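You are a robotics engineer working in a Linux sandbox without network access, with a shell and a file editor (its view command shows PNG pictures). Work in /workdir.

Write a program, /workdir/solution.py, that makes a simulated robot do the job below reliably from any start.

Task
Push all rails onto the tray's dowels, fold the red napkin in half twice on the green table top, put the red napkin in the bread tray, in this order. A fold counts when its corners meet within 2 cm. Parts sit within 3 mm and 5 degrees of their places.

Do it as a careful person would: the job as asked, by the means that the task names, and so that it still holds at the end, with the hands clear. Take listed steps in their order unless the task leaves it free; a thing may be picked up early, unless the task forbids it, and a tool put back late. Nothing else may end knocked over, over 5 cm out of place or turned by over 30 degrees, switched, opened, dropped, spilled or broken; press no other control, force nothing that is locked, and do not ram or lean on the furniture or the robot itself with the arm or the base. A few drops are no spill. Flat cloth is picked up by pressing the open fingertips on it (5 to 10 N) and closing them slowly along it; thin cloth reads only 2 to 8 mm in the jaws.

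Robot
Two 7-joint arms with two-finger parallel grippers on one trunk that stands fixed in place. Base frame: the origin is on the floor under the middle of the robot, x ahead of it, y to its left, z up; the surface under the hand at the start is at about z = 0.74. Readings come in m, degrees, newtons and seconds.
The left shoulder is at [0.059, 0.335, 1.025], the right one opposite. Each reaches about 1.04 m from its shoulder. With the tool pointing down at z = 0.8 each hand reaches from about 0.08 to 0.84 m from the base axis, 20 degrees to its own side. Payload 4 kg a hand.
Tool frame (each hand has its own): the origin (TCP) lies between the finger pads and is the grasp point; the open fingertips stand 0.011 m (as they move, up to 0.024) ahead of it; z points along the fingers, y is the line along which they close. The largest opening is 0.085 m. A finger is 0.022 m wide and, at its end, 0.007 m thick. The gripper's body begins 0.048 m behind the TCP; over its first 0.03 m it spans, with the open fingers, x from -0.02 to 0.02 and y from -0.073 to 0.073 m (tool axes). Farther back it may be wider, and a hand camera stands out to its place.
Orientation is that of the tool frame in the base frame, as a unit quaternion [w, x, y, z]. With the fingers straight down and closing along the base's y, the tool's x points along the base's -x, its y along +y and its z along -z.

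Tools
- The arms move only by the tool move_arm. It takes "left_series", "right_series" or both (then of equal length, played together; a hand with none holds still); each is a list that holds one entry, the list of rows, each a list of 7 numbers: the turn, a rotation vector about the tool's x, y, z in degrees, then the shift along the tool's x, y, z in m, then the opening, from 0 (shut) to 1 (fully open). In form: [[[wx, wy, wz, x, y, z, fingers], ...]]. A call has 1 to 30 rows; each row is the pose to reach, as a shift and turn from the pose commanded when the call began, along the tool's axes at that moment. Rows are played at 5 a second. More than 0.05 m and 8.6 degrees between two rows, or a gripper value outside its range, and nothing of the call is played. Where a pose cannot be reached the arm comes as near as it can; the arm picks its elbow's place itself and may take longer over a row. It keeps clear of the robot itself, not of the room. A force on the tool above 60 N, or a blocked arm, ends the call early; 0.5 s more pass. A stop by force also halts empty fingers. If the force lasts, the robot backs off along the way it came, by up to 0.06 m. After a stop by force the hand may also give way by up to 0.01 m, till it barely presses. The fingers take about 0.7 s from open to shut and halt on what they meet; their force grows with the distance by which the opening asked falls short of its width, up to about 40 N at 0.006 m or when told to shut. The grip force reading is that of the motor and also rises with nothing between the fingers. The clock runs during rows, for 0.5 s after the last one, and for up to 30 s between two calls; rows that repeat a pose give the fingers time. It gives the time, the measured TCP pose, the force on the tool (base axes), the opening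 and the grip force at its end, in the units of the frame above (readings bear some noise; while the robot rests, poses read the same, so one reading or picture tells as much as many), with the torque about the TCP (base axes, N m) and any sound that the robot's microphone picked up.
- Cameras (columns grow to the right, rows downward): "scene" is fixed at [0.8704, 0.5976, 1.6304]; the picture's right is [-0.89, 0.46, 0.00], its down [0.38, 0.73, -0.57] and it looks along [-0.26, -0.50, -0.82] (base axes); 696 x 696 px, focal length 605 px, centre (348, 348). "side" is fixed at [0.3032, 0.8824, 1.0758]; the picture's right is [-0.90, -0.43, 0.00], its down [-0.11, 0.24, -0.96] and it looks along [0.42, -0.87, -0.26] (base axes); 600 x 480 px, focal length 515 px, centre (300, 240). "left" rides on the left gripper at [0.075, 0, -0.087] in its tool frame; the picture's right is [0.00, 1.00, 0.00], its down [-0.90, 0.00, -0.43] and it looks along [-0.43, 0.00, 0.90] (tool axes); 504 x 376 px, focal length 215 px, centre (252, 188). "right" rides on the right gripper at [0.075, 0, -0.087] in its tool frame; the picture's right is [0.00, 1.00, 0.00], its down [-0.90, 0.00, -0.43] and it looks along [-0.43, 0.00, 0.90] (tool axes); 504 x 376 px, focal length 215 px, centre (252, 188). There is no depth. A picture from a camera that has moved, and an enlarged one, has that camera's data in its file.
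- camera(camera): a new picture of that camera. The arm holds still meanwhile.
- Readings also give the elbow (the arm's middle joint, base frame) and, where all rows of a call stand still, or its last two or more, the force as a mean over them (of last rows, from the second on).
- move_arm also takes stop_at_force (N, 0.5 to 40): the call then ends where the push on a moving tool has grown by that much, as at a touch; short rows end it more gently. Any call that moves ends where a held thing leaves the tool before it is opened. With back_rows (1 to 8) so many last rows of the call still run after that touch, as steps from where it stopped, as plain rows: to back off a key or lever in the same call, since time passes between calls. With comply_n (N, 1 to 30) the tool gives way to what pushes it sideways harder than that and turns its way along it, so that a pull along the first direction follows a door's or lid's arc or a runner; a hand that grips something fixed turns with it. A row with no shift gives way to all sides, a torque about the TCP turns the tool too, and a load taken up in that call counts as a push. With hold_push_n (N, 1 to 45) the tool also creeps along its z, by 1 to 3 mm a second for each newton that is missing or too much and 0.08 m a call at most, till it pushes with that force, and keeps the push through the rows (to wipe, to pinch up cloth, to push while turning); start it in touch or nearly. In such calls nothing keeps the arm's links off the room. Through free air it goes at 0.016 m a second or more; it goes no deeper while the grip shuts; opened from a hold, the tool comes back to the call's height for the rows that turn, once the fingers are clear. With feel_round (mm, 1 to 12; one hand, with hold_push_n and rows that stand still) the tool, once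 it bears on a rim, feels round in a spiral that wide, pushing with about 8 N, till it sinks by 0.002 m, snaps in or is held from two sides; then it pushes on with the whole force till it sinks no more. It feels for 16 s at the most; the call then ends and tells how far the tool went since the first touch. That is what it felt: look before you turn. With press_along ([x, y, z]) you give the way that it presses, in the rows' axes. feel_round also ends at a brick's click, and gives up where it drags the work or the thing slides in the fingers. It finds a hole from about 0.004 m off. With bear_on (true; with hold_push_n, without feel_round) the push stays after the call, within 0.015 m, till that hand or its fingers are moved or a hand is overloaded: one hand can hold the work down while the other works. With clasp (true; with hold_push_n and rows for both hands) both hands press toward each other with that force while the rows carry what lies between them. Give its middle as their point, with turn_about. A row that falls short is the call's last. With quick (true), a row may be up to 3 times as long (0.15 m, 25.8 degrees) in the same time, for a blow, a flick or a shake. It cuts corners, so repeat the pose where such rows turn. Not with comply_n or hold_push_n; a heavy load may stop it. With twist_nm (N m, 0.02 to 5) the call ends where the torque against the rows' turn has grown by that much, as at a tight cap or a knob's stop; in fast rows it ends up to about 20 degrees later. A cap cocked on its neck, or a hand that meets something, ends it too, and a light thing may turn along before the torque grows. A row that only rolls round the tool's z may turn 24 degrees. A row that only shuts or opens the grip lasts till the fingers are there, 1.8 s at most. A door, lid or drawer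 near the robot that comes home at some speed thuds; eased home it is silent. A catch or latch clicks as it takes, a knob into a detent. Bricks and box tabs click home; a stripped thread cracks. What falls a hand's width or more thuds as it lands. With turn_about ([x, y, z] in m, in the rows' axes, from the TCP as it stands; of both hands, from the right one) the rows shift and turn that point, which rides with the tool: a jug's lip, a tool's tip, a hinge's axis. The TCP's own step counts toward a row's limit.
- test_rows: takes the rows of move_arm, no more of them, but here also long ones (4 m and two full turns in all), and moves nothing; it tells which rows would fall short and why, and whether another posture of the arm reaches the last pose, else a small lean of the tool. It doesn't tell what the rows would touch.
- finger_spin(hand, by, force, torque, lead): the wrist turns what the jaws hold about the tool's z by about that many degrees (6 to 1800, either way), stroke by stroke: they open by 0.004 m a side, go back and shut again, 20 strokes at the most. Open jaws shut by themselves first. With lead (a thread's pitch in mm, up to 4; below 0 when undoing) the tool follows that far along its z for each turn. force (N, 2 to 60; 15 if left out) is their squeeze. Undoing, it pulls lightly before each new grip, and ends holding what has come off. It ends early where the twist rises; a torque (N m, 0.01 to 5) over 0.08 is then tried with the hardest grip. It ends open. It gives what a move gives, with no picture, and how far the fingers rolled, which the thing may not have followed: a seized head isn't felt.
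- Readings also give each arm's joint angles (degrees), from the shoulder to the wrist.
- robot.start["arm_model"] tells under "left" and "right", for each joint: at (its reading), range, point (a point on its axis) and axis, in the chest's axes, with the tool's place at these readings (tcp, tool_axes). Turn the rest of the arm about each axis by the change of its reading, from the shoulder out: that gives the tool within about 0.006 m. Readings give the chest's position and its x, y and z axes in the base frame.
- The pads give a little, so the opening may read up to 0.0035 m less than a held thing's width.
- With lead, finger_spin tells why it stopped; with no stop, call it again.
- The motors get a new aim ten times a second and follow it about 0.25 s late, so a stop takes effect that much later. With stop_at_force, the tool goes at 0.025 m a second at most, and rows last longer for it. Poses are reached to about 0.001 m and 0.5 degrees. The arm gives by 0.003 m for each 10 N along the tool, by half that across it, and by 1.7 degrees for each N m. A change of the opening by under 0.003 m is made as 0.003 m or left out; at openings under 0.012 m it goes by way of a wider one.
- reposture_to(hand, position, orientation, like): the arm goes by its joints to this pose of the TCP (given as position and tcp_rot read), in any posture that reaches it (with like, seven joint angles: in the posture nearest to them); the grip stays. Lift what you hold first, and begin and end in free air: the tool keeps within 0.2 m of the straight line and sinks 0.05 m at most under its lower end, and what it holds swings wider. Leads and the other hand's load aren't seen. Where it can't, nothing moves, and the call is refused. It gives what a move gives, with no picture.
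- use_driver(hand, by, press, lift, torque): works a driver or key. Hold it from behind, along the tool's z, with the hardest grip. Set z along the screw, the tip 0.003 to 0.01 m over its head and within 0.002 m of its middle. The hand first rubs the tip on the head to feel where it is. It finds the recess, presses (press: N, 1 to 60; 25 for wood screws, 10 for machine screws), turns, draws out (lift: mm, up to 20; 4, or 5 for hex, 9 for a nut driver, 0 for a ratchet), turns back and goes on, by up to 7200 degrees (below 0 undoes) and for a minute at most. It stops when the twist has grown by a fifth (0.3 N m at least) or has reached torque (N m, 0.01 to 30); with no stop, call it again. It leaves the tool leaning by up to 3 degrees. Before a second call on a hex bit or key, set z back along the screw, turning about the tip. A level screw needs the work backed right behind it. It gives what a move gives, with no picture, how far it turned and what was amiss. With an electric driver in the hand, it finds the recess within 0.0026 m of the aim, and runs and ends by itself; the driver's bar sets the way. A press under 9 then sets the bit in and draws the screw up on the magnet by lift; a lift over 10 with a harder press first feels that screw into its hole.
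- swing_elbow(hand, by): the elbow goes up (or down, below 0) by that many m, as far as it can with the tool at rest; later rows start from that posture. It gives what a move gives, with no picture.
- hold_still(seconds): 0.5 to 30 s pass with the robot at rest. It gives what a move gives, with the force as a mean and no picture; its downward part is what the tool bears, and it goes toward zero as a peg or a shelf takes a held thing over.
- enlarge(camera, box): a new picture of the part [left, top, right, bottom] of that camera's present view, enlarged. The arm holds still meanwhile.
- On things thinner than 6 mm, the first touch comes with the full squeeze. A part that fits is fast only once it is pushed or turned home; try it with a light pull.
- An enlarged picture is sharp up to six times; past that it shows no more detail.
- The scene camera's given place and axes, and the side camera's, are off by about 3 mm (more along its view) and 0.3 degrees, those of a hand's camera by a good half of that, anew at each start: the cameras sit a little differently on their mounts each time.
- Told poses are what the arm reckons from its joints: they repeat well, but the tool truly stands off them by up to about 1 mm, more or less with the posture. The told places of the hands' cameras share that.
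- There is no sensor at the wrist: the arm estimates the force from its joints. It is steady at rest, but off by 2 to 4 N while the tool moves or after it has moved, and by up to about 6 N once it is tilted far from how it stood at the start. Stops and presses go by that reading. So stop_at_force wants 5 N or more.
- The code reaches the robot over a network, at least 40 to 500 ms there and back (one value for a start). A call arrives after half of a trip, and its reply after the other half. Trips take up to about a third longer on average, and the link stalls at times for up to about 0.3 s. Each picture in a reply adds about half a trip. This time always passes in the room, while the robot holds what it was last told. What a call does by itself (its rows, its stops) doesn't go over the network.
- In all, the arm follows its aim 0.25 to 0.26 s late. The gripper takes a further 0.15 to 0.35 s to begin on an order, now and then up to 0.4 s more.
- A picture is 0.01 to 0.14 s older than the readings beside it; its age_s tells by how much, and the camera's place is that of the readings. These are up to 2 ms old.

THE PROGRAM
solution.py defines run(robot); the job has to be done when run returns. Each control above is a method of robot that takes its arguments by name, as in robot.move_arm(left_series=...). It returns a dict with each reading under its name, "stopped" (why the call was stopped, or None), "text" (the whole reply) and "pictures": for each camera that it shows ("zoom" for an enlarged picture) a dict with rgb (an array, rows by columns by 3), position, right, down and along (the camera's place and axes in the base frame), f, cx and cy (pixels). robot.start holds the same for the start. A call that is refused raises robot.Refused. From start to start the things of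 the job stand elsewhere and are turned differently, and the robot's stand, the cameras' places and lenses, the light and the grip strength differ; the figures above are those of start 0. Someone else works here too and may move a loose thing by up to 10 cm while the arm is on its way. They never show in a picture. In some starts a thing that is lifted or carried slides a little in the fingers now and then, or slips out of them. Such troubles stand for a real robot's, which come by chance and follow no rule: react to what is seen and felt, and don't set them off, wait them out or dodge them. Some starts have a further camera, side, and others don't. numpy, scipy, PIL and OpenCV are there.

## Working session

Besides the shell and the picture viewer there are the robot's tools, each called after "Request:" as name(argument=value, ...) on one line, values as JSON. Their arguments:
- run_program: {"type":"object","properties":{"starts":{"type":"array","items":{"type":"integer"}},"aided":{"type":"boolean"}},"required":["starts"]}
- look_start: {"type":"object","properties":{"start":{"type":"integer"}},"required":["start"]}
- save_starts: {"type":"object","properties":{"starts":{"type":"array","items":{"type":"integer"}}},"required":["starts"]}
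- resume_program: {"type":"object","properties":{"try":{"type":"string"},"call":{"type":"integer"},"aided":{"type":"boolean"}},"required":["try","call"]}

Start 0 reads:
time: 0.0
left_position: [0.4933, 0.2279, 1.0205]
left_tcp_rot: [0.0, -0.001, 1.0, 0.0]
left_ft_force: [0.0, 0.0, 0.0]
left_ft_torque: [0.0, 0.0, 0.0]
left_finger_gap: 0.0853
left_grip_force: 0.0
left_joint angles: [-10.0, 23.7, -34.4, 85.7, 13.6, 74.7, 154.3]
left_elbow: [0.2221, 0.3651, 1.4108]
right_position: [0.4917, -0.2321, 1.0461]
right_tcp_rot: [0.001, 0.001, 1.0, 0.0]
right_ft_force: [0.0, 0.0, 0.0]
right_ft_torque: [0.0, 0.0, 0.0]
right_finger_gap: 0.0853
right_grip_force: 0.1
right_joint angles: [-26.3, 32.3, -66.3, 82.2, 29.5, 84.2, 140.5]
right_elbow: [0.2532, -0.4359, 1.3841]
chest position: [-0.0, -0.0001, 1.025]
chest axes: [[1.0, 0.0, 0.0], [0.0, 1.0, 0.0], [0.0, 0.0, 1.0]]
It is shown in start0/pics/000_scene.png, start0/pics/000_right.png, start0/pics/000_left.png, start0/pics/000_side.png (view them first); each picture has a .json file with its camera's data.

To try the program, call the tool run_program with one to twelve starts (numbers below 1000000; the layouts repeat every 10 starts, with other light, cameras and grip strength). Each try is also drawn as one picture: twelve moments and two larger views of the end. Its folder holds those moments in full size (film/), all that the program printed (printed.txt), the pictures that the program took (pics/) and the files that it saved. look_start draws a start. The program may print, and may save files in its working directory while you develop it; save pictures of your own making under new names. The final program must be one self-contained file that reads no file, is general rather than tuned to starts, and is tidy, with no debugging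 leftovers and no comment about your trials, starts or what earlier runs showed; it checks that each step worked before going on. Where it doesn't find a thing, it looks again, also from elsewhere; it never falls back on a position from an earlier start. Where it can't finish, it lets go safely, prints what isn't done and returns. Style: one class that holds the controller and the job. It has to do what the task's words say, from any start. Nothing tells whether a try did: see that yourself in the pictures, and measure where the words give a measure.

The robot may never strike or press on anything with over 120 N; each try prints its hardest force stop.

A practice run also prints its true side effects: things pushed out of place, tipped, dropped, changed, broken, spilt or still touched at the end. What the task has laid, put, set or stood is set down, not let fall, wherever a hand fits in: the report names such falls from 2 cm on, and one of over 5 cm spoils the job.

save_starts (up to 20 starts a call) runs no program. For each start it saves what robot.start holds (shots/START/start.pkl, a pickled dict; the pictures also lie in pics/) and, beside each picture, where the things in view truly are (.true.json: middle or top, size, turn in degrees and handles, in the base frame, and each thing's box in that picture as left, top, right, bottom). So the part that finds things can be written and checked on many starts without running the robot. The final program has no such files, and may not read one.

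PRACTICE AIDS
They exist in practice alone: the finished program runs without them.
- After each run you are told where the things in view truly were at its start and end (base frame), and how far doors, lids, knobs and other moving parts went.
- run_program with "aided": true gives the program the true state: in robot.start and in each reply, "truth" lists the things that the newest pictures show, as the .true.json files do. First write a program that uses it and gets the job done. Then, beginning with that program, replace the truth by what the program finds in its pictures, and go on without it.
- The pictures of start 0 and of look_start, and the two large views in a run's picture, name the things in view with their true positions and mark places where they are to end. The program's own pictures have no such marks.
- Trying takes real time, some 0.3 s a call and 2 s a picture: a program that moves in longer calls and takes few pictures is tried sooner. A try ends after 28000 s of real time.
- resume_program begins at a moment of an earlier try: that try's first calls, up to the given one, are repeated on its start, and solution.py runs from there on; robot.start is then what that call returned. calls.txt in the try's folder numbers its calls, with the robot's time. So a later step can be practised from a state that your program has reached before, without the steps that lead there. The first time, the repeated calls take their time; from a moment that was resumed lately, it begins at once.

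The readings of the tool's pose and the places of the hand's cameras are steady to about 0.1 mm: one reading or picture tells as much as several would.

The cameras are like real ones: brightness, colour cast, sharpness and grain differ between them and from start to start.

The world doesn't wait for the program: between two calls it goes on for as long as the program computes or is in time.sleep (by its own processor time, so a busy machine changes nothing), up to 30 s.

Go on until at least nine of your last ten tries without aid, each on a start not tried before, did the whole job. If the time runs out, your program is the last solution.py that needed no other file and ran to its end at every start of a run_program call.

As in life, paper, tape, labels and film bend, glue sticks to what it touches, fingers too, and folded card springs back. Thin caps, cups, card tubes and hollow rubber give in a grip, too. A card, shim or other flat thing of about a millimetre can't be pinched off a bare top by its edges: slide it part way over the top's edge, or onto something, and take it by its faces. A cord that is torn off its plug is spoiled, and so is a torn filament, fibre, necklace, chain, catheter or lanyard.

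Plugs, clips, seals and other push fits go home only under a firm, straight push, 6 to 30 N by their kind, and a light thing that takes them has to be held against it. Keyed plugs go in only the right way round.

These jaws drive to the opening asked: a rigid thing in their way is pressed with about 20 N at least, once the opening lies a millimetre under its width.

```bash
cd /workdir; ls -laR . | head -50; for f in start0/pics/*.json; do echo $f; cat $f; echo; done; nproc; free -g; python3 -V
```

```text
.:
total 16
drwxr-xr-x  4 agent agent 4096 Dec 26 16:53 .
drwxr-xr-x 22 root  root  4096 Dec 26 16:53 ..
drwxr-xr-x  2 agent agent 4096 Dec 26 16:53 pics
drwxr-xr-x  3 agent agent 4096 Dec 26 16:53 start0

./pics:
total 8
drwxr-xr-x 2 agent agent 4096 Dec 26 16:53 .
drwxr-xr-x 4 agent agent 4096 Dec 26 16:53 ..

./start0:
total 12
drwxr-xr-x 3 agent agent 4096 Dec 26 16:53 .
drwxr-xr-x 4 agent agent 4096 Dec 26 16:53 ..
drwxr-xr-x 2 agent agent 4096 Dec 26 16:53 pics

./start0/pics:
total 1436
drwxr-xr-x 2 agent agent   4096 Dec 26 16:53 .
drwxr-xr-x 3 agent agent   4096 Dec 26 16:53 ..
-rw-r--r-- 1 agent agent    192 Jan  1  1970 000_left.json
-rw-r--r-- 1 agent agent 269367 Jan  1  1970 000_left.png
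-rw-r--r-- 1 agent agent    191 Jan  1  1970 000_right.json
-rw-r--r-- 1 agent agent 233048 Jan  1  1970 000_right.png
-rw-r--r-- 1 agent agent    198 Jan  1  1970 000_scene.json
-rw-r--r-- 1 agent agent 564038 Jan  1  1970 000_scene.png
-rw-r--r-- 1 agent agent    198 Jan  1  1970 000_side.json
-rw-r--r-- 1 agent agent 374147 Jan  1  1970 000_side.png
start0/pics/000_left.json
{"position": [0.419, 0.2282, 1.1081], "right": [-0.0018, 1.0, -0.0008], "down": [0.9026, 0.0019, 0.4307], "along": [0.4307, 0.0, -0.9026], "f": 214.8, "cx": 252.0, "cy": 188.0, "age_s": 0.024}
start0/pics/000_right.json
{"position": [0.417, -0.2331, 1.1336], "right": [0.0001, 1.0, -0.0002], "down": [0.902, 0.0, 0.4318], "along": [0.4318, -0.0002, -0.902], "f": 214.8, "cx": 252.0, "cy": 188.0, "age_s": 0.032}
start0/pics/000_scene.json
{"position": [0.8704, 0.5976, 1.6304], "right": [-0.8859, 0.4639, 0.0], "down": [0.3812, 0.7279, -0.5699], "along": [-0.2644, -0.5049, -0.8217], "f": 604.6, "cx": 348.0, "cy": 348.0, "age_s": 0.087}
start0/pics/000_side.json
{"position": [0.3032, 0.8824, 1.0758], "right": [-0.9015, -0.4328, 0.0], "down": [-0.114, 0.2375, -0.9647], "along": [0.4176, -0.8696, -0.2635], "f": 515.3, "cx": 300.0, "cy": 240.0, "age_s": 0.063}
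2
               total        used        free      shared  buff/cache   available
Mem:               3           0           3           0           0           3
Swap:              0           0           0
Python 3.13.15
```

View /workdir/start0/pics/000_scene.png

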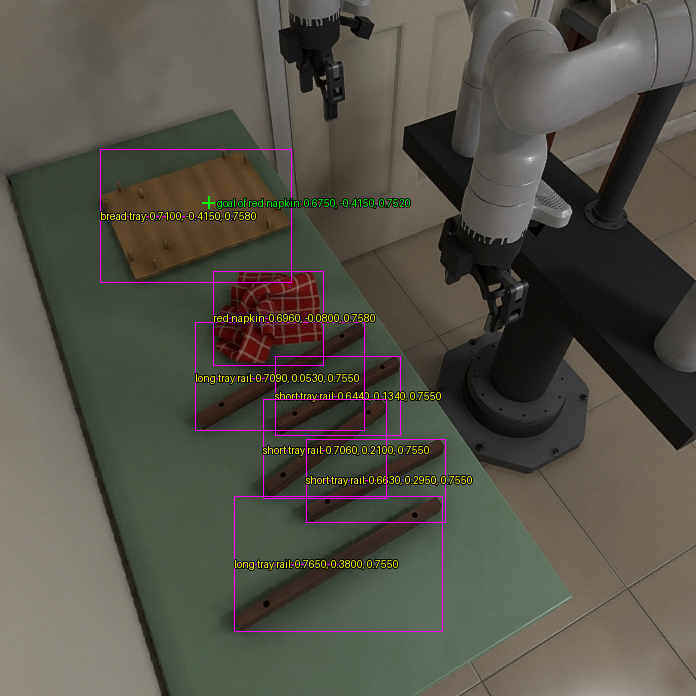

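View /workdir/start0/pics/000_right.png

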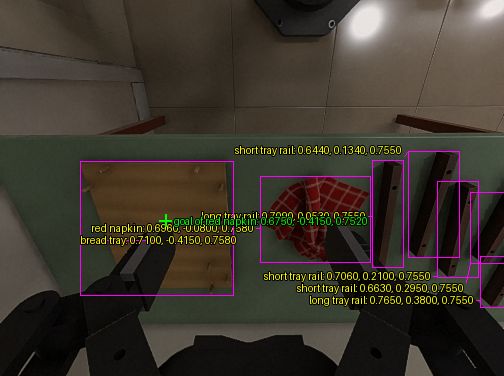

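View /workdir/start0/pics/000_left.png

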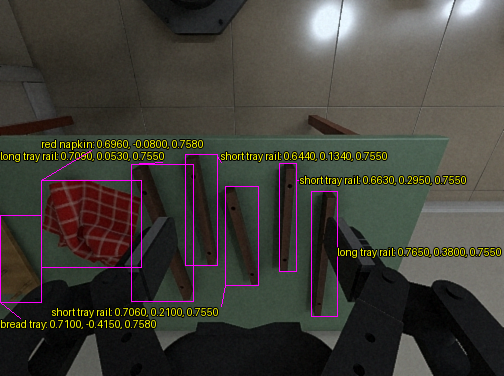

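View /workdir/start0/pics/000_side.png

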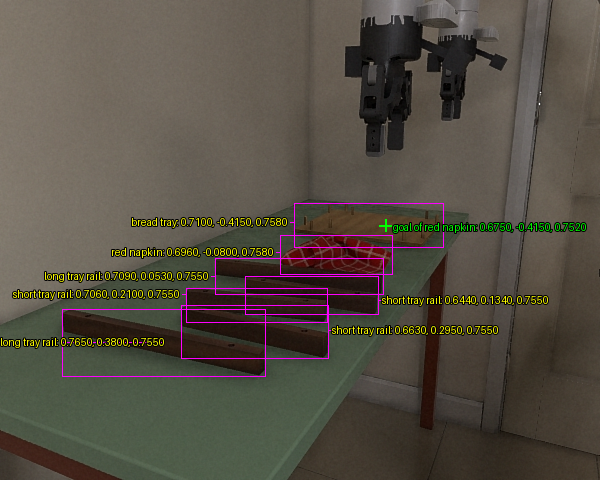

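Request:
save_starts(starts=[0,1,2,3,4,5,6,7,8,9,10,11,12,13,14,15,16,17,18,19])

```text
shots/0: start.pkl, pics/000_scene.true.json, pics/000_right.true.json, pics/000_left.true.json, pics/000_side.true.json
shots/1: start.pkl, pics/000_scene.true.json, pics/000_right.true.json, pics/000_left.true.json, pics/000_side.true.json
shots/2: start.pkl, pics/000_scene.true.json, pics/000_right.true.json, pics/000_left.true.json, pics/000_side.true.json
shots/3: start.pkl, pics/000_scene.true.json, pics/000_right.true.json, pics/000_left.true.json, pics/000_side.true.json
shots/4: start.pkl, pics/000_scene.true.json, pics/000_right.true.json, pics/000_left.true.json, pics/000_side.true.json
shots/5: start.pkl, pics/000_scene.true.json, pics/000_right.true.json, pics/000_left.true.json, pics/000_side.true.json
shots/6: start.pkl, pics/000_scene.true.json, pics/000_right.true.json, pics/000_left.true.json, pics/000_side.true.json
shots/7: start.pkl, pics/000_scene.true.json, pics/000_right.true.json, pics/000_left.true.json, pics/000_side.true.json
shots/8: start.pkl, pics/000_scene.true.json, pics/000_right.true.json, pics/000_left.true.json, pics/000_side.true.json
shots/9: start.pkl, pics/000_scene.true.json, pics/000_right.true.json, pics/000_left.true.json, pics/000_side.true.json
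shots/10: start.pkl, pics/000_scene.true.json, pics/000_right.true.json, pics/000_left.true.json, pics/000_side.true.json
shots/11: start.pkl, pics/000_scene.true.json, pics/000_right.true.json, pics/000_left.true.json, pics/000_side.true.json
shots/12: start.pkl, pics/000_scene.true.json, pics/000_right.true.json, pics/000_left.true.json, pics/000_side.true.json
shots/13: start.pkl, pics/000_scene.true.json, pics/000_right.true.json, pics/000_left.true.json, pics/000_side.true.json
shots/14: start.pkl, pics/000_scene.true.json, pics/000_right.true.json, pics/000_left.true.json, pics/000_side.true.json
shots/15: start.pkl, pics/000_scene.true.json, pics/000_right.true.json, pics/000_left.true.json, pics/000_side.true.json
shots/16: start.pkl, pics/000_scene.true.json, pics/000_right.true.json, pics/000_left.true.json, pics/000_side.true.json
shots/17: start.pkl, pics/000_scene.true.json, pics/000_right.true.json, pics/000_left.true.json, pics/000_side.true.json
shots/18: start.pkl, pics/000_scene.true.json, pics/000_right.true.json, pics/000_left.true.json, pics/000_side.true.json
shots/19: start.pkl, pics/000_scene.true.json, pics/000_right.true.json, pics/000_left.true.json, pics/000_side.true.json
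```

```bash
cd /workdir; ls shots/0 shots/0/pics; cat shots/0/pics/000_scene.true.json; python3 -c "
import pickle
s=pickle.load(open('shots/0/start.pkl','rb'))
for k,v in s.items():
    if k=='pictures':
        for c,p in v.items(): print(c,{a:(b if a!='rgb' else b.shape) for a,b in p.items()})
    else: print(k,repr(v))
"; pip list 2>/dev/null
```

```text
shots/0:
pics
start.pkl

shots/0/pics:
000_left.json
000_left.png
000_left.true.json
000_right.json
000_right.png
000_right.true.json
000_scene.json
000_scene.png
000_scene.true.json
000_side.json
000_side.png
000_side.true.json
{"time_s": 0.0, "things": [{"name": "short tray rail", "centre": [0.644, 0.134, 0.755], "size": [0.234, 0.016, 0.03], "yaw": 4.0, "tilt": 0, "foot_top_z": [0.74, 0.77], "box": [275, 356, 400, 435]}, {"name": "short tray rail", "centre": [0.663, 0.295, 0.755], "size": [0.234, 0.016, 0.03], "yaw": -179.0, "tilt": 0, "foot_top_z": [0.74, 0.77], "box": [306, 439, 445, 522]}, {"name": "short tray rail", "centre": [0.706, 0.21, 0.755], "size": [0.234, 0.016, 0.03], "yaw": 12.0, "tilt": 0, "foot_top_z": [0.74, 0.77], "box": [263, 399, 386, 498]}, {"name": "long tray rail", "centre": [0.709, 0.053, 0.755], "size": [0.328, 0.016, 0.03], "yaw": 8.0, "tilt": 0, "foot_top_z": [0.74, 0.77], "box": [195, 322, 364, 430]}, {"name": "long tray rail", "centre": [0.765, 0.38, 0.755], "size": [0.328, 0.016, 0.03], "yaw": 3.0, "tilt": 0, "foot_top_z": [0.74, 0.77], "box": [234, 496, 442, 631]}, {"name": "red napkin", "centre": [0.696, -0.08, 0.758], "corners": [[0.616, 0.012, 0.741], [0.572, -0.12, 0.767], [0.688, -0.214, 0.741], [0.79, -0.048, 0.748]], "top_z": 0.804, "own_corners": [[0.727, -0.055, 0.741], [0.767, -0.117, 0.759], [0.688, -0.214, 0.741], [0.616, 0.012, 0.741]], "lies_open": 0.32, "box": [213,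 271, 323, 365]}, {"name": "green table top", "top": [0.77, -0.08, 0.74], "size": [1.28, 0.52], "yaw": -90.0}, {"name": "bread tray inside", "top": [0.675, -0.415, 0.752], "size": [0.232, 0.222], "yaw": -90.0}, {"name": "bread tray", "centre": [0.71, -0.415, 0.758], "size": [0.27, 0.33, 0.036], "yaw": -90.0, "tilt": 0, "foot_top_z": [0.74, 0.776], "box": [100, 149, 291, 282]}]}stopped None
text 'time: 0.0\nleft_position: [0.4933, 0.2279, 1.0205]\nleft_tcp_rot: [0.0, -0.001, 1.0, 0.0]\nleft_ft_force: [0.0, 0.0, 0.0]\nleft_ft_torque: [0.0, 0.0, 0.0]\nleft_finger_gap: 0.0853\nleft_grip_force: 0.0\nleft_joint angles: [-10.0, 23.7, -34.4, 85.7, 13.6, 74.7, 154.3]\nleft_elbow: [0.2221, 0.3651, 1.4108]\nright_position: [0.4917, -0.2321, 1.0461]\nright_tcp_rot: [0.001, 0.001, 1.0, 0.0]\nright_ft_force: [0.0, 0.0, 0.0]\nright_ft_torque: [0.0, 0.0, 0.0]\nright_finger_gap: 0.0853\nright_grip_force: 0.1\nright_joint angles: [-26.3, 32.3, -66.3, 82.2, 29.5, 84.2, 140.5]\nright_elbow: [0.2532, -0.4359, 1.3841]\nchest position: [-0.0, -0.0001, 1.025]\nchest axes: [[1.0, 0.0, 0.0], [0.0, 1.0, 0.0], [0.0, 0.0, 1.0]]'
time 0.0
left_position [0.4933, 0.2279, 1.0205]
left_tcp_rot [0.0, -0.001, 1.0, 0.0]
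left_ft_force [0.0, 0.0, 0.0]
left_ft_torque [0.0, 0.0, 0.0]
left_finger_gap 0.0853
left_grip_force 0.0
left_joint angles [-10.0, 23.7, -34.4, 85.7, 13.6, 74.7, 154.3]
left_elbow [0.2221, 0.3651, 1.4108]
right_position [0.4917, -0.2321, 1.0461]
right_tcp_rot [0.001, 0.001, 1.0, 0.0]
right_ft_force [0.0, 0.0, 0.0]
right_ft_torque [0.0, 0.0, 0.0]
right_finger_gap 0.0853
right_grip_force 0.1
right_joint angles [-26.3, 32.3, -66.3, 82.2, 29.5, 84.2, 140.5]
right_elbow [0.2532, -0.4359, 1.3841]
chest position [-0.0, -0.0001, 1.025]
chest axes [[1.0, 0.0, 0.0], [0.0, 1.0, 0.0], [0.0, 0.0, 1.0]]
scene {'position': array([0.8704, 0.5976, 1.6304]), 'right': array([-0.8859,  0.4639,  0.    ]), 'down': array([ 0.3812,  0.7279, -0.5699]), 'along': array([-0.2644, -0.5049, -0.8217]), 'f': 604.6, 'cx': 348.0, 'cy': 348.0, 'age_s': 0.087, 'rgb': (696, 696, 3)}
right {'position': array([ 0.417 , -0.2331,  1.1336]), 'right': array([ 1.e-04,  1.e+00, -2.e-04]), 'down': array([0.902 , 0.    , 0.4318]), 'along': array([ 4.318e-01, -2.000e-04, -9.020e-01]), 'f': 214.8, 'cx': 252.0, 'cy': 188.0, 'age_s': 0.032, 'rgb': (376, 504, 3)}
left {'position': array([0.419 , 0.2282, 1.1081]), 'right': array([-1.8e-03,  1.0e+00, -8.0e-04]), 'down': array([0.9026, 0.0019, 0.4307]), 'along': array([ 0.4307,  0.    , -0.9026]), 'f': 214.8, 'cx': 252.0, 'cy': 188.0, 'age_s': 0.024, 'rgb': (376, 504, 3)}
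side {'position': array([0.3032, 0.8824, 1.0758]), 'right': array([-0.9015, -0.4328,  0.    ]), 'down': array([-0.114 ,  0.2375, -0.9647]), 'along': array([ 0.4176, -0.8696, -0.2635]), 'f': 515.3, 'cx': 300.0, 'cy': 240.0, 'age_s': 0.063, 'rgb': (480, 600, 3)}
arm_model {'left': {'at': [-10.04, 23.75, -34.37, 85.73, 13.64, 74.7, 154.29], 'range': [[-175.0, 175.0], [-126.0, 126.0], [-175.0, 175.0], [2.0, 145.0], [-175.0, 175.0], [-117.0, 117.0], [-175.0, 175.0]], 'point': [[0.06, 0.33, -0.1284], [0.0591, 0.3353, 0.0], [0.1414, 0.3563, 0.1926], [0.2225, 0.3654, 0.3866], [0.4014, 0.2725, 0.3331], [0.4934, 0.2281, 0.3052], [0.4935, 0.2279, 0.1378]], 'axis': [[0.0, 0.0, -1.0], [-0.1743, 0.9847, 0.0], [0.3966, 0.0702, 0.9153], [0.3649, 0.9029, -0.2274], [0.8695, -0.4177, -0.2634], [0.4331, 0.9014, 0.0001], [0.0006, -0.0001, -1.0]], 'slides': [False, False, False, False, False, False, False], 'tcp': [0.4935, 0.2279, -0.0043], 'tool_axes': [[-1.0, -0.0009, -0.0006], [-0.0009, 1.0, -0.0001], [0.0006, -0.0001, -1.0]]}, 'right': {'at': [-26.29, 32.3, -66.27, 82.23, 29.48, 84.25, 140.52], 'range': [[-175.0, 175.0], [-126.0, 126.0], [-175.0, 175.0], [2.0, 145.0], [-175.0, 175.0], [-117.0, 117.0], [-175.0, 175.0]], 'point': [[0.06, -0.33, -0.1284], [0.0576, -0.3348, 0.0], [0.1556, -0.3903, 0.1778], [0.2531, -0.4356, 0.3588], [0.41, -0.2995, 0.3413], [0.4914, -0.2324, 0.3308], [0.4915, -0.2322, 0.1633]], 'axis': [[0.0, 0.0, 1.0], [0.4429, 0.8966, 0.0], [-0.4791, 0.2367, -0.8452], [-0.5154, 0.7036, 0.4892], [-0.7687, -0.6319, 0.0989], [-0.6351, 0.7725, -0.0006], [-0.0014, -0.0004, 1.0]], 'slides': [False, False, False, False, False, False, False], 'tcp': [0.4917, -0.2321, 0.0213], 'tool_axes': [[-1.0, 0.0011, -0.0014], [0.0011, 1.0, 0.0004], [0.0014, 0.0004, -1.0]]}}
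```

```bash
cd /workdir; python3 -c "
import json,pickle,numpy as np
for i in range(20):
    s=pickle.load(open(f'shots/{i}/start.pkl','rb'))
    print('---',i,s['left_position'],s['right_position'],s['chest position'],list(s['pictures']), [ (c,p['f'],p['rgb'].shape) for c,p in s['pictures'].items()], s['pictures']['scene']['position'])
    seen={}
    for c in s['pictures']:
        for t in json.load(open(f'shots/{i}/pics/000_{c}.true.json'))['things']:
            t.pop('box',None); seen[json.dumps(t)]=t
    for t in seen.values():
        print('  ',' '.join(str(v) for v in t.values()))
"
python3 -c "
from PIL import Image
for k in range(2):
  W=Image.new('RGB',(696*3,696*2))
  for j,i in enumerate(range(k*5,k*5+6)):
    im=Image.open(f'/workdir/shots/{i}/pics/000_scene.png'); W.paste(im.resize((696,696)),((j%3)*696,(j//3)*696))
  W.save(f'/tmp/m{k}.png')
"
```

```text
--- 0 [0.4933, 0.2279, 1.0205] [0.4917, -0.2321, 1.0461] [-0.0, -0.0001, 1.025] ['scene', 'right', 'left', 'side'] [('scene', 604.6, (696, 696, 3)), ('right', 214.8, (376, 504, 3)), ('left', 214.8, (376, 504, 3)), ('side', 515.3, (480, 600, 3))] [0.8704 0.5976 1.6304]
   short tray rail [0.644, 0.134, 0.755] [0.234, 0.016, 0.03] 4.0 0 [0.74, 0.77]
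   short tray rail [0.663, 0.295, 0.755] [0.234, 0.016, 0.03] -179.0 0 [0.74, 0.77]
   short tray rail [0.706, 0.21, 0.755] [0.234, 0.016, 0.03] 12.0 0 [0.74, 0.77]
   long tray rail [0.709, 0.053, 0.755] [0.328, 0.016, 0.03] 8.0 0 [0.74, 0.77]
   long tray rail [0.765, 0.38, 0.755] [0.328, 0.016, 0.03] 3.0 0 [0.74, 0.77]
   red napkin [0.696, -0.08, 0.758] [[0.616, 0.012, 0.741], [0.572, -0.12, 0.767], [0.688, -0.214, 0.741], [0.79, -0.048, 0.748]] 0.804 [[0.727, -0.055, 0.741], [0.767, -0.117, 0.759], [0.688, -0.214, 0.741], [0.616, 0.012, 0.741]] 0.32
   green table top [0.77, -0.08, 0.74] [1.28, 0.52] -90.0
   bread tray inside [0.675, -0.415, 0.752] [0.232, 0.222] -90.0
   bread tray [0.71, -0.415, 0.758] [0.27, 0.33, 0.036] -90.0 0 [0.74, 0.776]
--- 1 [0.5076, 0.1945, 1.0063] [0.5209, -0.1549, 1.0217] [0.0001, -0.0001, 1.0247] ['scene', 'right', 'left', 'side'] [('scene', 593.0, (696, 696, 3)), ('right', 214.8, (376, 504, 3)), ('left', 214.8, (376, 504, 3)), ('side', 659.4, (480, 600, 3))] [0.8095 0.6739 1.6075]
   short tray rail [0.658, 0.085, 0.755] [0.234, 0.016, 0.03] -162.0 0 [0.74, 0.77]
   short tray rail [0.747, 0.191, 0.755] [0.234, 0.016, 0.03] 179.0 0 [0.74, 0.77]
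   short tray rail [0.71, 0.241, 0.755] [0.234, 0.016, 0.03] 0.0 0 [0.74, 0.77]
   long tray rail [0.72, 0.303, 0.755] [0.328, 0.016, 0.03] -8.0 0 [0.74, 0.77]
   long tray rail [0.691, 0.423, 0.755] [0.328, 0.016, 0.03] -13.0 0 [0.74, 0.77]
   red napkin [0.696, -0.08, 0.758] [[0.616, 0.012, 0.741], [0.572, -0.12, 0.767], [0.688, -0.214, 0.741], [0.79, -0.048, 0.748]] 0.804 [[0.727, -0.055, 0.741], [0.767, -0.117, 0.759], [0.688, -0.214, 0.741], [0.616, 0.012, 0.741]] 0.32
   green table top [0.77, -0.08, 0.74] [1.28, 0.52] -90.0
   bread tray inside [0.675, -0.415, 0.752] [0.232, 0.222] -90.0
   bread tray [0.71, -0.415, 0.758] [0.27, 0.33, 0.036] -90.0 0 [0.74, 0.776]
--- 2 [0.3058, 0.5771, 1.0841] [0.5129, -0.1786, 1.0463] [-0.0001, 0.0001, 1.0248] ['scene', 'right', 'left', 'side'] [('scene', 724.1, (696, 696, 3)), ('right', 214.8, (376, 504, 3)), ('left', 214.8, (376, 504, 3)), ('side', 574.6, (480, 600, 3))] [0.353 0.75  1.712]
   short tray rail [0.731, 0.133, 0.755] [0.234, 0.016, 0.03] 172.0 0 [0.74, 0.77]
   short tray rail [0.701, 0.193, 0.755] [0.234, 0.016, 0.03] 5.0 0 [0.74, 0.77]
   short tray rail [0.691, 0.261, 0.755] [0.234, 0.016, 0.03] 3.0 0 [0.74, 0.77]
   long tray rail [0.739, 0.313, 0.755] [0.328, 0.016, 0.03] -2.0 0 [0.74, 0.77]
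   long tray rail [0.78, 0.397, 0.755] [0.328, 0.016, 0.03] 9.0 0 [0.74, 0.77]
   red napkin [0.689, -0.113, 0.753] [[0.578, -0.015, 0.741], [0.58, -0.205, 0.742], [0.687, -0.262, 0.741], [0.751, -0.02, 0.747]] 0.785 [[0.724, -0.092, 0.74], [0.78, -0.139, 0.757], [0.687, -0.262, 0.741], [0.578, -0.015, 0.741]] 0.38
   green table top [0.77, -0.08, 0.74] [1.28, 0.52] -90.0
   bread tray inside [0.675, -0.415, 0.752] [0.232, 0.222] -90.0
   bread tray [0.71, -0.415, 0.758] [0.27, 0.33, 0.036] -90.0 0 [0.74, 0.776]
--- 3 [0.4931, 0.2288, 1.0634] [0.5108, -0.1852, 0.9905] [-0.0001, -0.0001, 1.0248] ['scene', 'right', 'left', 'side'] [('scene', 926.2, (696, 696, 3)), ('right', 214.8, (376, 504, 3)), ('left', 214.8, (376, 504, 3)), ('side', 659.4, (480, 600, 3))] [0.8557 1.031  1.636 ]
   short tray rail [0.714, 0.057, 0.755] [0.234, 0.016, 0.03] 26.0 0 [0.74, 0.77]
   short tray rail [0.641, 0.372, 0.755] [0.234, 0.016, 0.03] -151.0 0 [0.74, 0.77]
   short tray rail [0.694, 0.165, 0.755] [0.234, 0.016, 0.03] 12.0 0 [0.74, 0.77]
   long tray rail [0.701, 0.235, 0.755] [0.328, 0.016, 0.03] -4.0 0 [0.74, 0.77]
   long tray rail [0.726, 0.281, 0.755] [0.328, 0.016, 0.03] -1.0 0 [0.74, 0.77]
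   red napkin [0.696, -0.13, 0.758] [[0.616, -0.038, 0.741], [0.572, -0.17, 0.767], [0.688, -0.264, 0.741], [0.79, -0.098, 0.748]] 0.804 [[0.727, -0.105, 0.741], [0.767, -0.167, 0.759], [0.688, -0.264, 0.741], [0.616, -0.038, 0.741]] 0.32
   green table top [0.77, -0.13, 0.74] [1.28, 0.52] -90.0
   bread tray inside [0.675, -0.465, 0.752] [0.232, 0.222] -90.0
   bread tray [0.71, -0.465, 0.758] [0.27, 0.33, 0.036] -90.0 0 [0.74, 0.776]
--- 4 [0.4448, 0.1168, 1.0869] [0.4719, -0.2695, 1.0574] [0.0, -0.0001, 1.0248] ['scene', 'right', 'left', 'side'] [('scene', 618.3, (696, 696, 3)), ('right', 214.8, (376, 504, 3)), ('left', 214.8, (376, 504, 3)), ('side', 539.0, (480, 600, 3))] [0.8392 0.5997 1.615 ]
   short tray rail [0.707, -0.051, 0.755] [0.234, 0.016, 0.03] -1.0 0 [0.74, 0.77]
   short tray rail [0.811, 0.026, 0.755] [0.234, 0.016, 0.03] 6.0 0 [0.74, 0.77]
   short tray rail [0.693, 0.123, 0.755] [0.234, 0.016, 0.03] -167.0 0 [0.74, 0.77]
   long tray rail [0.71, 0.189, 0.755] [0.328, 0.016, 0.03] 0.0 0 [0.74, 0.77]
   long tray rail [0.777, 0.321, 0.755] [0.328, 0.016, 0.03] 2.0 0 [0.74, 0.77]
   red napkin [0.634, -0.218, 0.755] [[0.72, -0.146, 0.766], [0.537, -0.122, 0.742], [0.527, -0.297, 0.741], [0.709, -0.272, 0.75]] 0.794 [[0.674, -0.182, 0.741], [0.724, -0.252, 0.76], [0.641, -0.31, 0.741], [0.537, -0.122, 0.742]] 0.36
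   green table top [0.77, -0.18, 0.74] [1.28, 0.52] -90.0
   bread tray inside [0.675, -0.515, 0.752] [0.232, 0.222] -90.0
--- 5 [0.5046, 0.2014, 1.0528] [0.4824, -0.25, 1.0632] [0.0, 0.0, 1.0249] ['scene', 'right', 'left', 'side'] [('scene', 770.9, (696, 696, 3)), ('right', 214.8, (376, 504, 3)), ('left', 214.8, (376, 504, 3)), ('side', 659.4, (480, 600, 3))] [0.6225 0.8109 1.4184]
   short tray rail [0.709, 0.079, 0.755] [0.234, 0.016, 0.03] 175.0 0 [0.74, 0.77]
   short tray rail [0.717, 0.154, 0.755] [0.234, 0.016, 0.03] 12.0 0 [0.74, 0.77]
   short tray rail [0.645, 0.233, 0.755] [0.234, 0.016, 0.03] 3.0 0 [0.74, 0.77]
   long tray rail [0.736, 0.31, 0.755] [0.328, 0.016, 0.03] -7.0 0 [0.74, 0.77]
   long tray rail [0.739, 0.38, 0.755] [0.328, 0.016, 0.03] 176.0 0 [0.74, 0.77]
   red napkin [0.696, -0.08, 0.758] [[0.616, 0.012, 0.741], [0.572, -0.12, 0.767], [0.688, -0.214, 0.741], [0.79, -0.048, 0.748]] 0.804 [[0.727, -0.055, 0.741], [0.767, -0.117, 0.759], [0.688, -0.214, 0.741], [0.616, 0.012, 0.741]] 0.32
   green table top [0.77, -0.08, 0.74] [1.28, 0.52] -90.0
   bread tray inside [0.675, -0.415, 0.752] [0.232, 0.222] -90.0
   bread tray [0.71, -0.415, 0.758] [0.27, 0.33, 0.036] -90.0 0 [0.74, 0.776]
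--- 6 [0.3613, 0.6921, 1.0315] [0.4499, -0.0971, 1.0637] [-0.0002, -0.0, 1.0247] ['scene', 'right', 'left', 'side'] [('scene', 727.0, (696, 696, 3)), ('right', 214.8, (376, 504, 3)), ('left', 214.8, (376, 504, 3)), ('side', 636.6, (480, 600, 3))] [0.5487 0.7419 1.8034]
   short tray rail [0.667, 0.16, 0.755] [0.234, 0.016, 0.03] -16.0 0 [0.74, 0.77]
   short tray rail [0.724, 0.508, 0.755] [0.234, 0.016, 0.03] -177.0 0 [0.74, 0.77]
   short tray rail [0.641, 0.263, 0.755] [0.234, 0.016, 0.03] -17.0 0 [0.74, 0.77]
   long tray rail [0.741, 0.343, 0.755] [0.328, 0.016, 0.03] 4.0 0 [0.74, 0.77]
   long tray rail [0.71, 0.387, 0.755] [0.328, 0.016, 0.03] 0.0 0 [0.74, 0.77]
   red napkin [0.696, -0.03, 0.758] [[0.616, 0.062, 0.741], [0.572, -0.07, 0.767], [0.688, -0.164, 0.741], [0.79, 0.002, 0.748]] 0.804 [[0.727, -0.005, 0.741], [0.767, -0.067, 0.759], [0.688, -0.164, 0.741], [0.616, 0.062, 0.741]] 0.32
   green table top [0.77, -0.03, 0.74] [1.28, 0.52] -90.0
   bread tray inside [0.675, -0.365, 0.752] [0.232, 0.222] -90.0
--- 7 [0.4765, 0.2604, 1.069] [0.4378, -0.1401, 1.0543] [-0.0, -0.0002, 1.0249] ['scene', 'right', 'left', 'side'] [('scene', 743.1, (696, 696, 3)), ('right', 214.8, (376, 504, 3)), ('left', 214.8, (376, 504, 3)), ('side', 659.4, (480, 600, 3))] [0.4857 0.8411 1.4062]
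   short tray rail [0.693, 0.104, 0.755] [0.234, 0.016, 0.03] 164.0 0 [0.74, 0.77]
   short tray rail [0.675, 0.19, 0.755] [0.234, 0.016, 0.03] -2.0 0 [0.74, 0.77]
   short tray rail [0.747, 0.251, 0.755] [0.234, 0.016, 0.03] -2.0 0 [0.74, 0.77]
   long tray rail [0.733, 0.306, 0.755] [0.328, 0.016, 0.03] 4.0 0 [0.74, 0.77]
   long tray rail [0.815, 0.382, 0.755] [0.328, 0.016, 0.03] -7.0 0 [0.74, 0.77]
   red napkin [0.659, -0.129, 0.753] [[0.57, -0.011, 0.741], [0.537, -0.163, 0.744], [0.667, -0.251, 0.742], [0.755, -0.103, 0.748]] 0.79 [[0.69, -0.109, 0.741], [0.746, -0.174, 0.756], [0.667, -0.251, 0.742], [0.57, -0.011, 0.741]] 0.35
   green table top [0.77, -0.08, 0.74] [1.28, 0.52] -90.0
   bread tray inside [0.675, -0.415, 0.752] [0.232, 0.222] -90.0
--- 8 [0.3278, 0.5532, 1.0709] [0.4903, -0.2349, 1.0366] [-0.0, 0.0001, 1.0248] ['scene', 'right', 'left', 'side'] [('scene', 742.5, (696, 696, 3)), ('right', 214.8, (376, 504, 3)), ('left', 214.8, (376, 504, 3)), ('side', 659.4, (480, 600, 3))] [0.5128 0.8615 1.5814]
   short tray rail [0.71, 0.095, 0.755] [0.234, 0.016, 0.03] 0.0 0 [0.74, 0.77]
   short tray rail [0.72, 0.144, 0.755] [0.234, 0.016, 0.03] -171.0 0 [0.74, 0.77]
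   short tray rail [0.688, 0.043, 0.755] [0.234, 0.016, 0.03] -9.0 0 [0.74, 0.77]
   long tray rail [0.752, 0.25, 0.755] [0.328, 0.016, 0.03] -5.0 0 [0.74, 0.77]
   long tray rail [0.729, 0.364, 0.755] [0.328, 0.016, 0.03] 176.0 0 [0.74, 0.77]
   red napkin [0.696, -0.13, 0.758] [[0.616, -0.038, 0.741], [0.572, -0.17, 0.767], [0.688, -0.264, 0.741], [0.79, -0.098, 0.748]] 0.804 [[0.727, -0.105, 0.741], [0.767, -0.167, 0.759], [0.688, -0.264, 0.741], [0.616, -0.038, 0.741]] 0.32
   green table top [0.77, -0.13, 0.74] [1.28, 0.52] -90.0
   bread tray inside [0.675, -0.465, 0.752] [0.232, 0.222] -90.0
   bread tray [0.71, -0.465, 0.758] [0.27, 0.33, 0.036] -90.0 0 [0.74, 0.776]
--- 9 [0.506, 0.1986, 1.0123] [0.5112, -0.1836, 1.0256] [0.0001, 0.0001, 1.0248] ['scene', 'right', 'left', 'side'] [('scene', 678.5, (696, 696, 3)), ('right', 214.8, (376, 504, 3)), ('left', 214.8, (376, 504, 3)), ('side', 507.9, (480, 600, 3))] [0.642  0.797  1.4662]
   short tray rail [0.71, 0.145, 0.755] [0.234, 0.016, 0.03] 0.0 0 [0.74, 0.77]
   short tray rail [0.691, 0.04, 0.755] [0.234, 0.016, 0.03] -176.0 0 [0.74, 0.77]
   short tray rail [0.672, 0.185, 0.755] [0.234, 0.016, 0.03] -2.0 0 [0.74, 0.77]
   long tray rail [0.744, 0.265, 0.755] [0.328, 0.016, 0.03] -6.0 0 [0.74, 0.77]
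   long tray rail [0.692, 0.431, 0.755] [0.328, 0.016, 0.03] -175.0 0 [0.74, 0.77]
   red napkin [0.696, -0.126, 0.754] [[0.6, -0.018, 0.741], [0.586, -0.201, 0.741], [0.679, -0.266, 0.744], [0.786, -0.061, 0.752]] 0.792 [[0.732, -0.104, 0.741], [0.778, -0.134, 0.766], [0.67, -0.257, 0.741], [0.6, -0.018, 0.741]] 0.37
   green table top [0.77, -0.08, 0.74] [1.28, 0.52] -90.0
   bread tray inside [0.675, -0.415, 0.752] [0.232, 0.222] -90.0
   bread tray [0.71, -0.415, 0.758] [0.27, 0.33, 0.036] -90.0 0 [0.74, 0.776]
--- 10 [0.4898, 0.235, 1.002] [0.4172, -0.1935, 1.0735] [-0.0001, -0.0, 1.0248] ['scene', 'right', 'left', 'side'] [('scene', 864.1, (696, 696, 3)), ('right', 214.8, (376, 504, 3)), ('left', 214.8, (376, 504, 3)), ('side', 659.4, (480, 600, 3))] [0.7548 0.7556 2.0025]
   short tray rail [0.644, 0.134, 0.755] [0.234, 0.016, 0.03] 4.0 0 [0.74, 0.77]
   short tray rail [0.663, 0.295, 0.755] [0.234, 0.016, 0.03] -179.0 0 [0.74, 0.77]
   short tray rail [0.706, 0.21, 0.755] [0.234, 0.016, 0.03] 12.0 0 [0.74, 0.77]
   long tray rail [0.709, 0.053, 0.755] [0.328, 0.016, 0.03] 8.0 0 [0.74, 0.77]
   long tray rail [0.765, 0.38, 0.755] [0.328, 0.016, 0.03] 3.0 0 [0.74, 0.77]
   red napkin [0.696, -0.08, 0.758] [[0.616, 0.012, 0.741], [0.572, -0.12, 0.767], [0.688, -0.214, 0.741], [0.79, -0.048, 0.748]] 0.804 [[0.727, -0.055, 0.741], [0.767, -0.117, 0.759], [0.688, -0.214, 0.741], [0.616, 0.012, 0.741]] 0.32
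   green table top [0.77, -0.08, 0.74] [1.28, 0.52] -90.0
   bread tray inside [0.675, -0.415, 0.752] [0.232, 0.222] -90.0
--- 11 [0.4781, 0.2582, 1.0759] [0.4864, -0.2432, 1.0379] [-0.0, -0.0001, 1.0249] ['scene', 'right', 'left', 'side'] [('scene', 651.7, (696, 696, 3)), ('right', 214.8, (376, 504, 3)), ('left', 214.8, (376, 504, 3)), ('side', 659.4, (480, 600, 3))] [0.537  0.5546 1.7542]
   short tray rail [0.658, 0.085, 0.755] [0.234, 0.016, 0.03] -162.0 0 [0.74, 0.77]
   short tray rail [0.747, 0.191, 0.755] [0.234, 0.016, 0.03] 179.0 0 [0.74, 0.77]
   short tray rail [0.71, 0.241, 0.755] [0.234, 0.016, 0.03] 0.0 0 [0.74, 0.77]
   long tray rail [0.72, 0.303, 0.755] [0.328, 0.016, 0.03] -8.0 0 [0.74, 0.77]
   long tray rail [0.691, 0.423, 0.755] [0.328, 0.016, 0.03] -13.0 0 [0.74, 0.77]
   red napkin [0.696, -0.08, 0.758] [[0.616, 0.012, 0.741], [0.572, -0.12, 0.767], [0.688, -0.214, 0.741], [0.79, -0.048, 0.748]] 0.804 [[0.727, -0.055, 0.741], [0.767, -0.117, 0.759], [0.688, -0.214, 0.741], [0.616, 0.012, 0.741]] 0.32
   green table top [0.77, -0.08, 0.74] [1.28, 0.52] -90.0
   bread tray inside [0.675, -0.415, 0.752] [0.232, 0.222] -90.0
   bread tray [0.71, -0.415, 0.758] [0.27, 0.33, 0.036] -90.0 0 [0.74, 0.776]
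--- 12 [0.4934, 0.2281, 1.0307] [0.5135, -0.1773, 1.0367] [-0.0, 0.0001, 1.0248] ['scene', 'right', 'left', 'side'] [('scene', 600.4, (696, 696, 3)), ('right', 214.8, (376, 504, 3)), ('left', 214.8, (376, 504, 3)), ('side', 634.3, (480, 600, 3))] [0.7822 0.6107 1.6803]
   short tray rail [0.731, 0.133, 0.755] [0.234, 0.016, 0.03] 172.0 0 [0.74, 0.77]
   short tray rail [0.701, 0.193, 0.755] [0.234, 0.016, 0.03] 5.0 0 [0.74, 0.77]
   short tray rail [0.691, 0.261, 0.755] [0.234, 0.016, 0.03] 3.0 0 [0.74, 0.77]
   long tray rail [0.739, 0.313, 0.755] [0.328, 0.016, 0.03] -2.0 0 [0.74, 0.77]
   long tray rail [0.78, 0.397, 0.755] [0.328, 0.016, 0.03] 9.0 0 [0.74, 0.77]
   red napkin [0.689, -0.113, 0.753] [[0.578, -0.015, 0.741], [0.58, -0.205, 0.742], [0.687, -0.262, 0.741], [0.751, -0.02, 0.747]] 0.785 [[0.724, -0.092, 0.74], [0.78, -0.139, 0.757], [0.687, -0.262, 0.741], [0.578, -0.015, 0.741]] 0.38
   green table top [0.77, -0.08, 0.74] [1.28, 0.52] -90.0
   bread tray inside [0.675, -0.415, 0.752] [0.232, 0.222] -90.0
   bread tray [0.71, -0.415, 0.758] [0.27, 0.33, 0.036] -90.0 0 [0.74, 0.776]
--- 13 [0.5051, 0.1994, 0.9866] [0.4836, -0.2472, 1.0152] [-0.0002, 0.0, 1.0248] ['scene', 'right', 'left', 'side'] [('scene', 661.3, (696, 696, 3)), ('right', 214.8, (376, 504, 3)), ('left', 214.8, (376, 504, 3)), ('side', 659.4, (480, 600, 3))] [0.5521 0.7451 1.457 ]
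   short tray rail [0.714, 0.057, 0.755] [0.234, 0.016, 0.03] 26.0 0 [0.74, 0.77]
   short tray rail [0.641, 0.372, 0.755] [0.234, 0.016, 0.03] -151.0 0 [0.74, 0.77]
   short tray rail [0.694, 0.165, 0.755] [0.234, 0.016, 0.03] 12.0 0 [0.74, 0.77]
   long tray rail [0.701, 0.235, 0.755] [0.328, 0.016, 0.03] -4.0 0 [0.74, 0.77]
   long tray rail [0.726, 0.281, 0.755] [0.328, 0.016, 0.03] -1.0 0 [0.74, 0.77]
   red napkin [0.696, -0.13, 0.758] [[0.616, -0.038, 0.741], [0.572, -0.17, 0.767], [0.688, -0.264, 0.741], [0.79, -0.098, 0.748]] 0.804 [[0.727, -0.105, 0.741], [0.767, -0.167, 0.759], [0.688, -0.264, 0.741], [0.616, -0.038, 0.741]] 0.32
   green table top [0.77, -0.13, 0.74] [1.28, 0.52] -90.0
   bread tray inside [0.675, -0.465, 0.752] [0.232, 0.222] -90.0
   bread tray [0.71, -0.465, 0.758] [0.27, 0.33, 0.036] -90.0 0 [0.74, 0.776]
--- 14 [0.4453, 0.605, 1.0519] [0.4846, -0.2456, 1.0162] [-0.0001, -0.0, 1.0249] ['scene', 'right', 'left', 'side'] [('scene', 798.6, (696, 696, 3)), ('right', 214.8, (376, 504, 3)), ('left', 214.8, (376, 504, 3)), ('side', 571.8, (480, 600, 3))] [0.0992 0.8004 1.443 ]
   short tray rail [0.707, -0.051, 0.755] [0.234, 0.016, 0.03] -1.0 0 [0.74, 0.77]
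   short tray rail [0.811, 0.026, 0.755] [0.234, 0.016, 0.03] 6.0 0 [0.74, 0.77]
   short tray rail [0.693, 0.123, 0.755] [0.234, 0.016, 0.03] -167.0 0 [0.74, 0.77]
   long tray rail [0.71, 0.189, 0.755] [0.328, 0.016, 0.03] 0.0 0 [0.74, 0.77]
   long tray rail [0.777, 0.321, 0.755] [0.328, 0.016, 0.03] 2.0 0 [0.74, 0.77]
   red napkin [0.634, -0.218, 0.755] [[0.72, -0.146, 0.766], [0.537, -0.122, 0.742], [0.527, -0.297, 0.741], [0.709, -0.272, 0.75]] 0.794 [[0.674, -0.182, 0.741], [0.724, -0.252, 0.76], [0.641, -0.31, 0.741], [0.537, -0.122, 0.742]] 0.36
   green table top [0.77, -0.18, 0.74] [1.28, 0.52] -90.0
   bread tray inside [0.675, -0.515, 0.752] [0.232, 0.222] -90.0
   bread tray [0.71, -0.515, 0.758] [0.27, 0.33, 0.036] -90.0 0 [0.74, 0.776]
--- 15 [0.4965, 0.2219, 1.0309] [0.4966, -0.2208, 1.0565] [0.0001, 0.0, 1.0248] ['scene', 'right', 'left', 'side'] [('scene', 650.2, (696, 696, 3)), ('right', 214.8, (376, 504, 3)), ('left', 214.8, (376, 504, 3)), ('side', 514.6, (480, 600, 3))] [0.8532 0.7437 1.4656]
   short tray rail [0.709, 0.079, 0.755] [0.234, 0.016, 0.03] 175.0 0 [0.74, 0.77]
   short tray rail [0.717, 0.154, 0.755] [0.234, 0.016, 0.03] 12.0 0 [0.74, 0.77]
   short tray rail [0.645, 0.233, 0.755] [0.234, 0.016, 0.03] 3.0 0 [0.74, 0.77]
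   long tray rail [0.736, 0.31, 0.755] [0.328, 0.016, 0.03] -7.0 0 [0.74, 0.77]
   long tray rail [0.739, 0.38, 0.755] [0.328, 0.016, 0.03] 176.0 0 [0.74, 0.77]
   red napkin [0.696, -0.08, 0.758] [[0.616, 0.012, 0.741], [0.572, -0.12, 0.767], [0.688, -0.214, 0.741], [0.79, -0.048, 0.748]] 0.804 [[0.727, -0.055, 0.741], [0.767, -0.117, 0.759], [0.688, -0.214, 0.741], [0.616, 0.012, 0.741]] 0.32
   green table top [0.77, -0.08, 0.74] [1.28, 0.52] -90.0
   bread tray inside [0.675, -0.415, 0.752] [0.232, 0.222] -90.0
   bread tray [0.71, -0.415, 0.758] [0.27, 0.33, 0.036] -90.0 0 [0.74, 0.776]
--- 16 [0.5353, 0.3036, 1.0107] [0.5236, -0.1451, 1.0097] [0.0, 0.0003, 1.0248] ['scene', 'right', 'left', 'side'] [('scene', 666.5, (696, 696, 3)), ('right', 214.8, (376, 504, 3)), ('left', 214.8, (376, 504, 3)), ('side', 511.9, (480, 600, 3))] [0.697  0.8776 1.4348]
   short tray rail [0.667, 0.16, 0.755] [0.234, 0.016, 0.03] -16.0 0 [0.74, 0.77]
   short tray rail [0.724, 0.508, 0.755] [0.234, 0.016, 0.03] -177.0 0 [0.74, 0.77]
   short tray rail [0.641, 0.263, 0.755] [0.234, 0.016, 0.03] -17.0 0 [0.74, 0.77]
   long tray rail [0.741, 0.343, 0.755] [0.328, 0.016, 0.03] 4.0 0 [0.74, 0.77]
   long tray rail [0.71, 0.387, 0.755] [0.328, 0.016, 0.03] 0.0 0 [0.74, 0.77]
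   red napkin [0.696, -0.03, 0.758] [[0.616, 0.062, 0.741], [0.572, -0.07, 0.767], [0.688, -0.164, 0.741], [0.79, 0.002, 0.748]] 0.804 [[0.727, -0.005, 0.741], [0.767, -0.067, 0.759], [0.688, -0.164, 0.741], [0.616, 0.062, 0.741]] 0.32
   green table top [0.77, -0.03, 0.74] [1.28, 0.52] -90.0
   bread tray inside [0.675, -0.365, 0.752] [0.232, 0.222] -90.0
   bread tray [0.71, -0.365, 0.758] [0.27, 0.33, 0.036] -90.0 0 [0.74, 0.776]
--- 17 [0.3961, 0.6613, 1.0014] [0.4851, -0.2442, 1.0068] [-0.0001, 0.0002, 1.0249] ['scene', 'right', 'left', 'side'] [('scene', 683.9, (696, 696, 3)), ('right', 214.8, (376, 504, 3)), ('left', 214.8, (376, 504, 3)), ('side', 497.4, (480, 600, 3))] [0.2959 0.6165 1.7879]
   short tray rail [0.693, 0.104, 0.755] [0.234, 0.016, 0.03] 164.0 0 [0.74, 0.77]
   short tray rail [0.675, 0.19, 0.755] [0.234, 0.016, 0.03] -2.0 0 [0.74, 0.77]
   short tray rail [0.747, 0.251, 0.755] [0.234, 0.016, 0.03] -2.0 0 [0.74, 0.77]
   long tray rail [0.733, 0.306, 0.755] [0.328, 0.016, 0.03] 4.0 0 [0.74, 0.77]
   long tray rail [0.815, 0.382, 0.755] [0.328, 0.016, 0.03] -7.0 0 [0.74, 0.77]
   red napkin [0.659, -0.129, 0.753] [[0.57, -0.011, 0.741], [0.537, -0.163, 0.744], [0.667, -0.251, 0.742], [0.755, -0.103, 0.748]] 0.79 [[0.69, -0.109, 0.741], [0.746, -0.174, 0.756], [0.667, -0.251, 0.742], [0.57, -0.011, 0.741]] 0.35
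   green table top [0.77, -0.08, 0.74] [1.28, 0.52] -90.0
   bread tray inside [0.675, -0.415, 0.752] [0.232, 0.222] -90.0
   bread tray [0.71, -0.415, 0.758] [0.27, 0.33, 0.036] -90.0 0 [0.74, 0.776]
--- 18 [0.4235, 0.6319, 0.9977] [0.5442, -0.3121, 0.9918] [0.0001, 0.0001, 1.0248] ['scene', 'right', 'left', 'side'] [('scene', 712.7, (696, 696, 3)), ('right', 214.8, (376, 504, 3)), ('left', 214.8, (376, 504, 3)), ('side', 659.4, (480, 600, 3))] [0.6675 0.8751 1.5865]
   short tray rail [0.71, 0.095, 0.755] [0.234, 0.016, 0.03] 0.0 0 [0.74, 0.77]
   short tray rail [0.72, 0.144, 0.755] [0.234, 0.016, 0.03] -171.0 0 [0.74, 0.77]
   short tray rail [0.688, 0.043, 0.755] [0.234, 0.016, 0.03] -9.0 0 [0.74, 0.77]
   long tray rail [0.752, 0.25, 0.755] [0.328, 0.016, 0.03] -5.0 0 [0.74, 0.77]
   long tray rail [0.729, 0.364, 0.755] [0.328, 0.016, 0.03] 176.0 0 [0.74, 0.77]
   red napkin [0.696, -0.13, 0.758] [[0.616, -0.038, 0.741], [0.572, -0.17, 0.767], [0.688, -0.264, 0.741], [0.79, -0.098, 0.748]] 0.804 [[0.727, -0.105, 0.741], [0.767, -0.167, 0.759], [0.688, -0.264, 0.741], [0.616, -0.038, 0.741]] 0.32
   green table top [0.77, -0.13, 0.74] [1.28, 0.52] -90.0
   bread tray inside [0.675, -0.465, 0.752] [0.232, 0.222] -90.0
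   bread tray [0.71, -0.465, 0.758] [0.27, 0.33, 0.036] -90.0 0 [0.74, 0.776]
--- 19 [0.5007, 0.2112, 1.0354] [0.4377, -0.142, 1.0499] [0.0001, -0.0, 1.0249] ['scene', 'right', 'left', 'side'] [('scene', 622.0, (696, 696, 3)), ('right', 214.8, (376, 504, 3)), ('left', 214.8, (376, 504, 3)), ('side', 659.4, (480, 600, 3))] [0.7839 0.7557 1.5058]
   short tray rail [0.71, 0.145, 0.755] [0.234, 0.016, 0.03] 0.0 0 [0.74, 0.77]
   short tray rail [0.691, 0.04, 0.755] [0.234, 0.016, 0.03] -176.0 0 [0.74, 0.77]
   short tray rail [0.672, 0.185, 0.755] [0.234, 0.016, 0.03] -2.0 0 [0.74, 0.77]
   long tray rail [0.744, 0.265, 0.755] [0.328, 0.016, 0.03] -6.0 0 [0.74, 0.77]
   long tray rail [0.692, 0.431, 0.755] [0.328, 0.016, 0.03] -175.0 0 [0.74, 0.77]
   red napkin [0.696, -0.126, 0.754] [[0.6, -0.018, 0.741], [0.586, -0.201, 0.741], [0.679, -0.266, 0.744], [0.786, -0.061, 0.752]] 0.792 [[0.732, -0.104, 0.741], [0.778, -0.134, 0.766], [0.67, -0.257, 0.741], [0.6, -0.018, 0.741]] 0.37
   green table top [0.77, -0.08, 0.74] [1.28, 0.52] -90.0
   bread tray inside [0.675, -0.415, 0.752] [0.232, 0.222] -90.0
```

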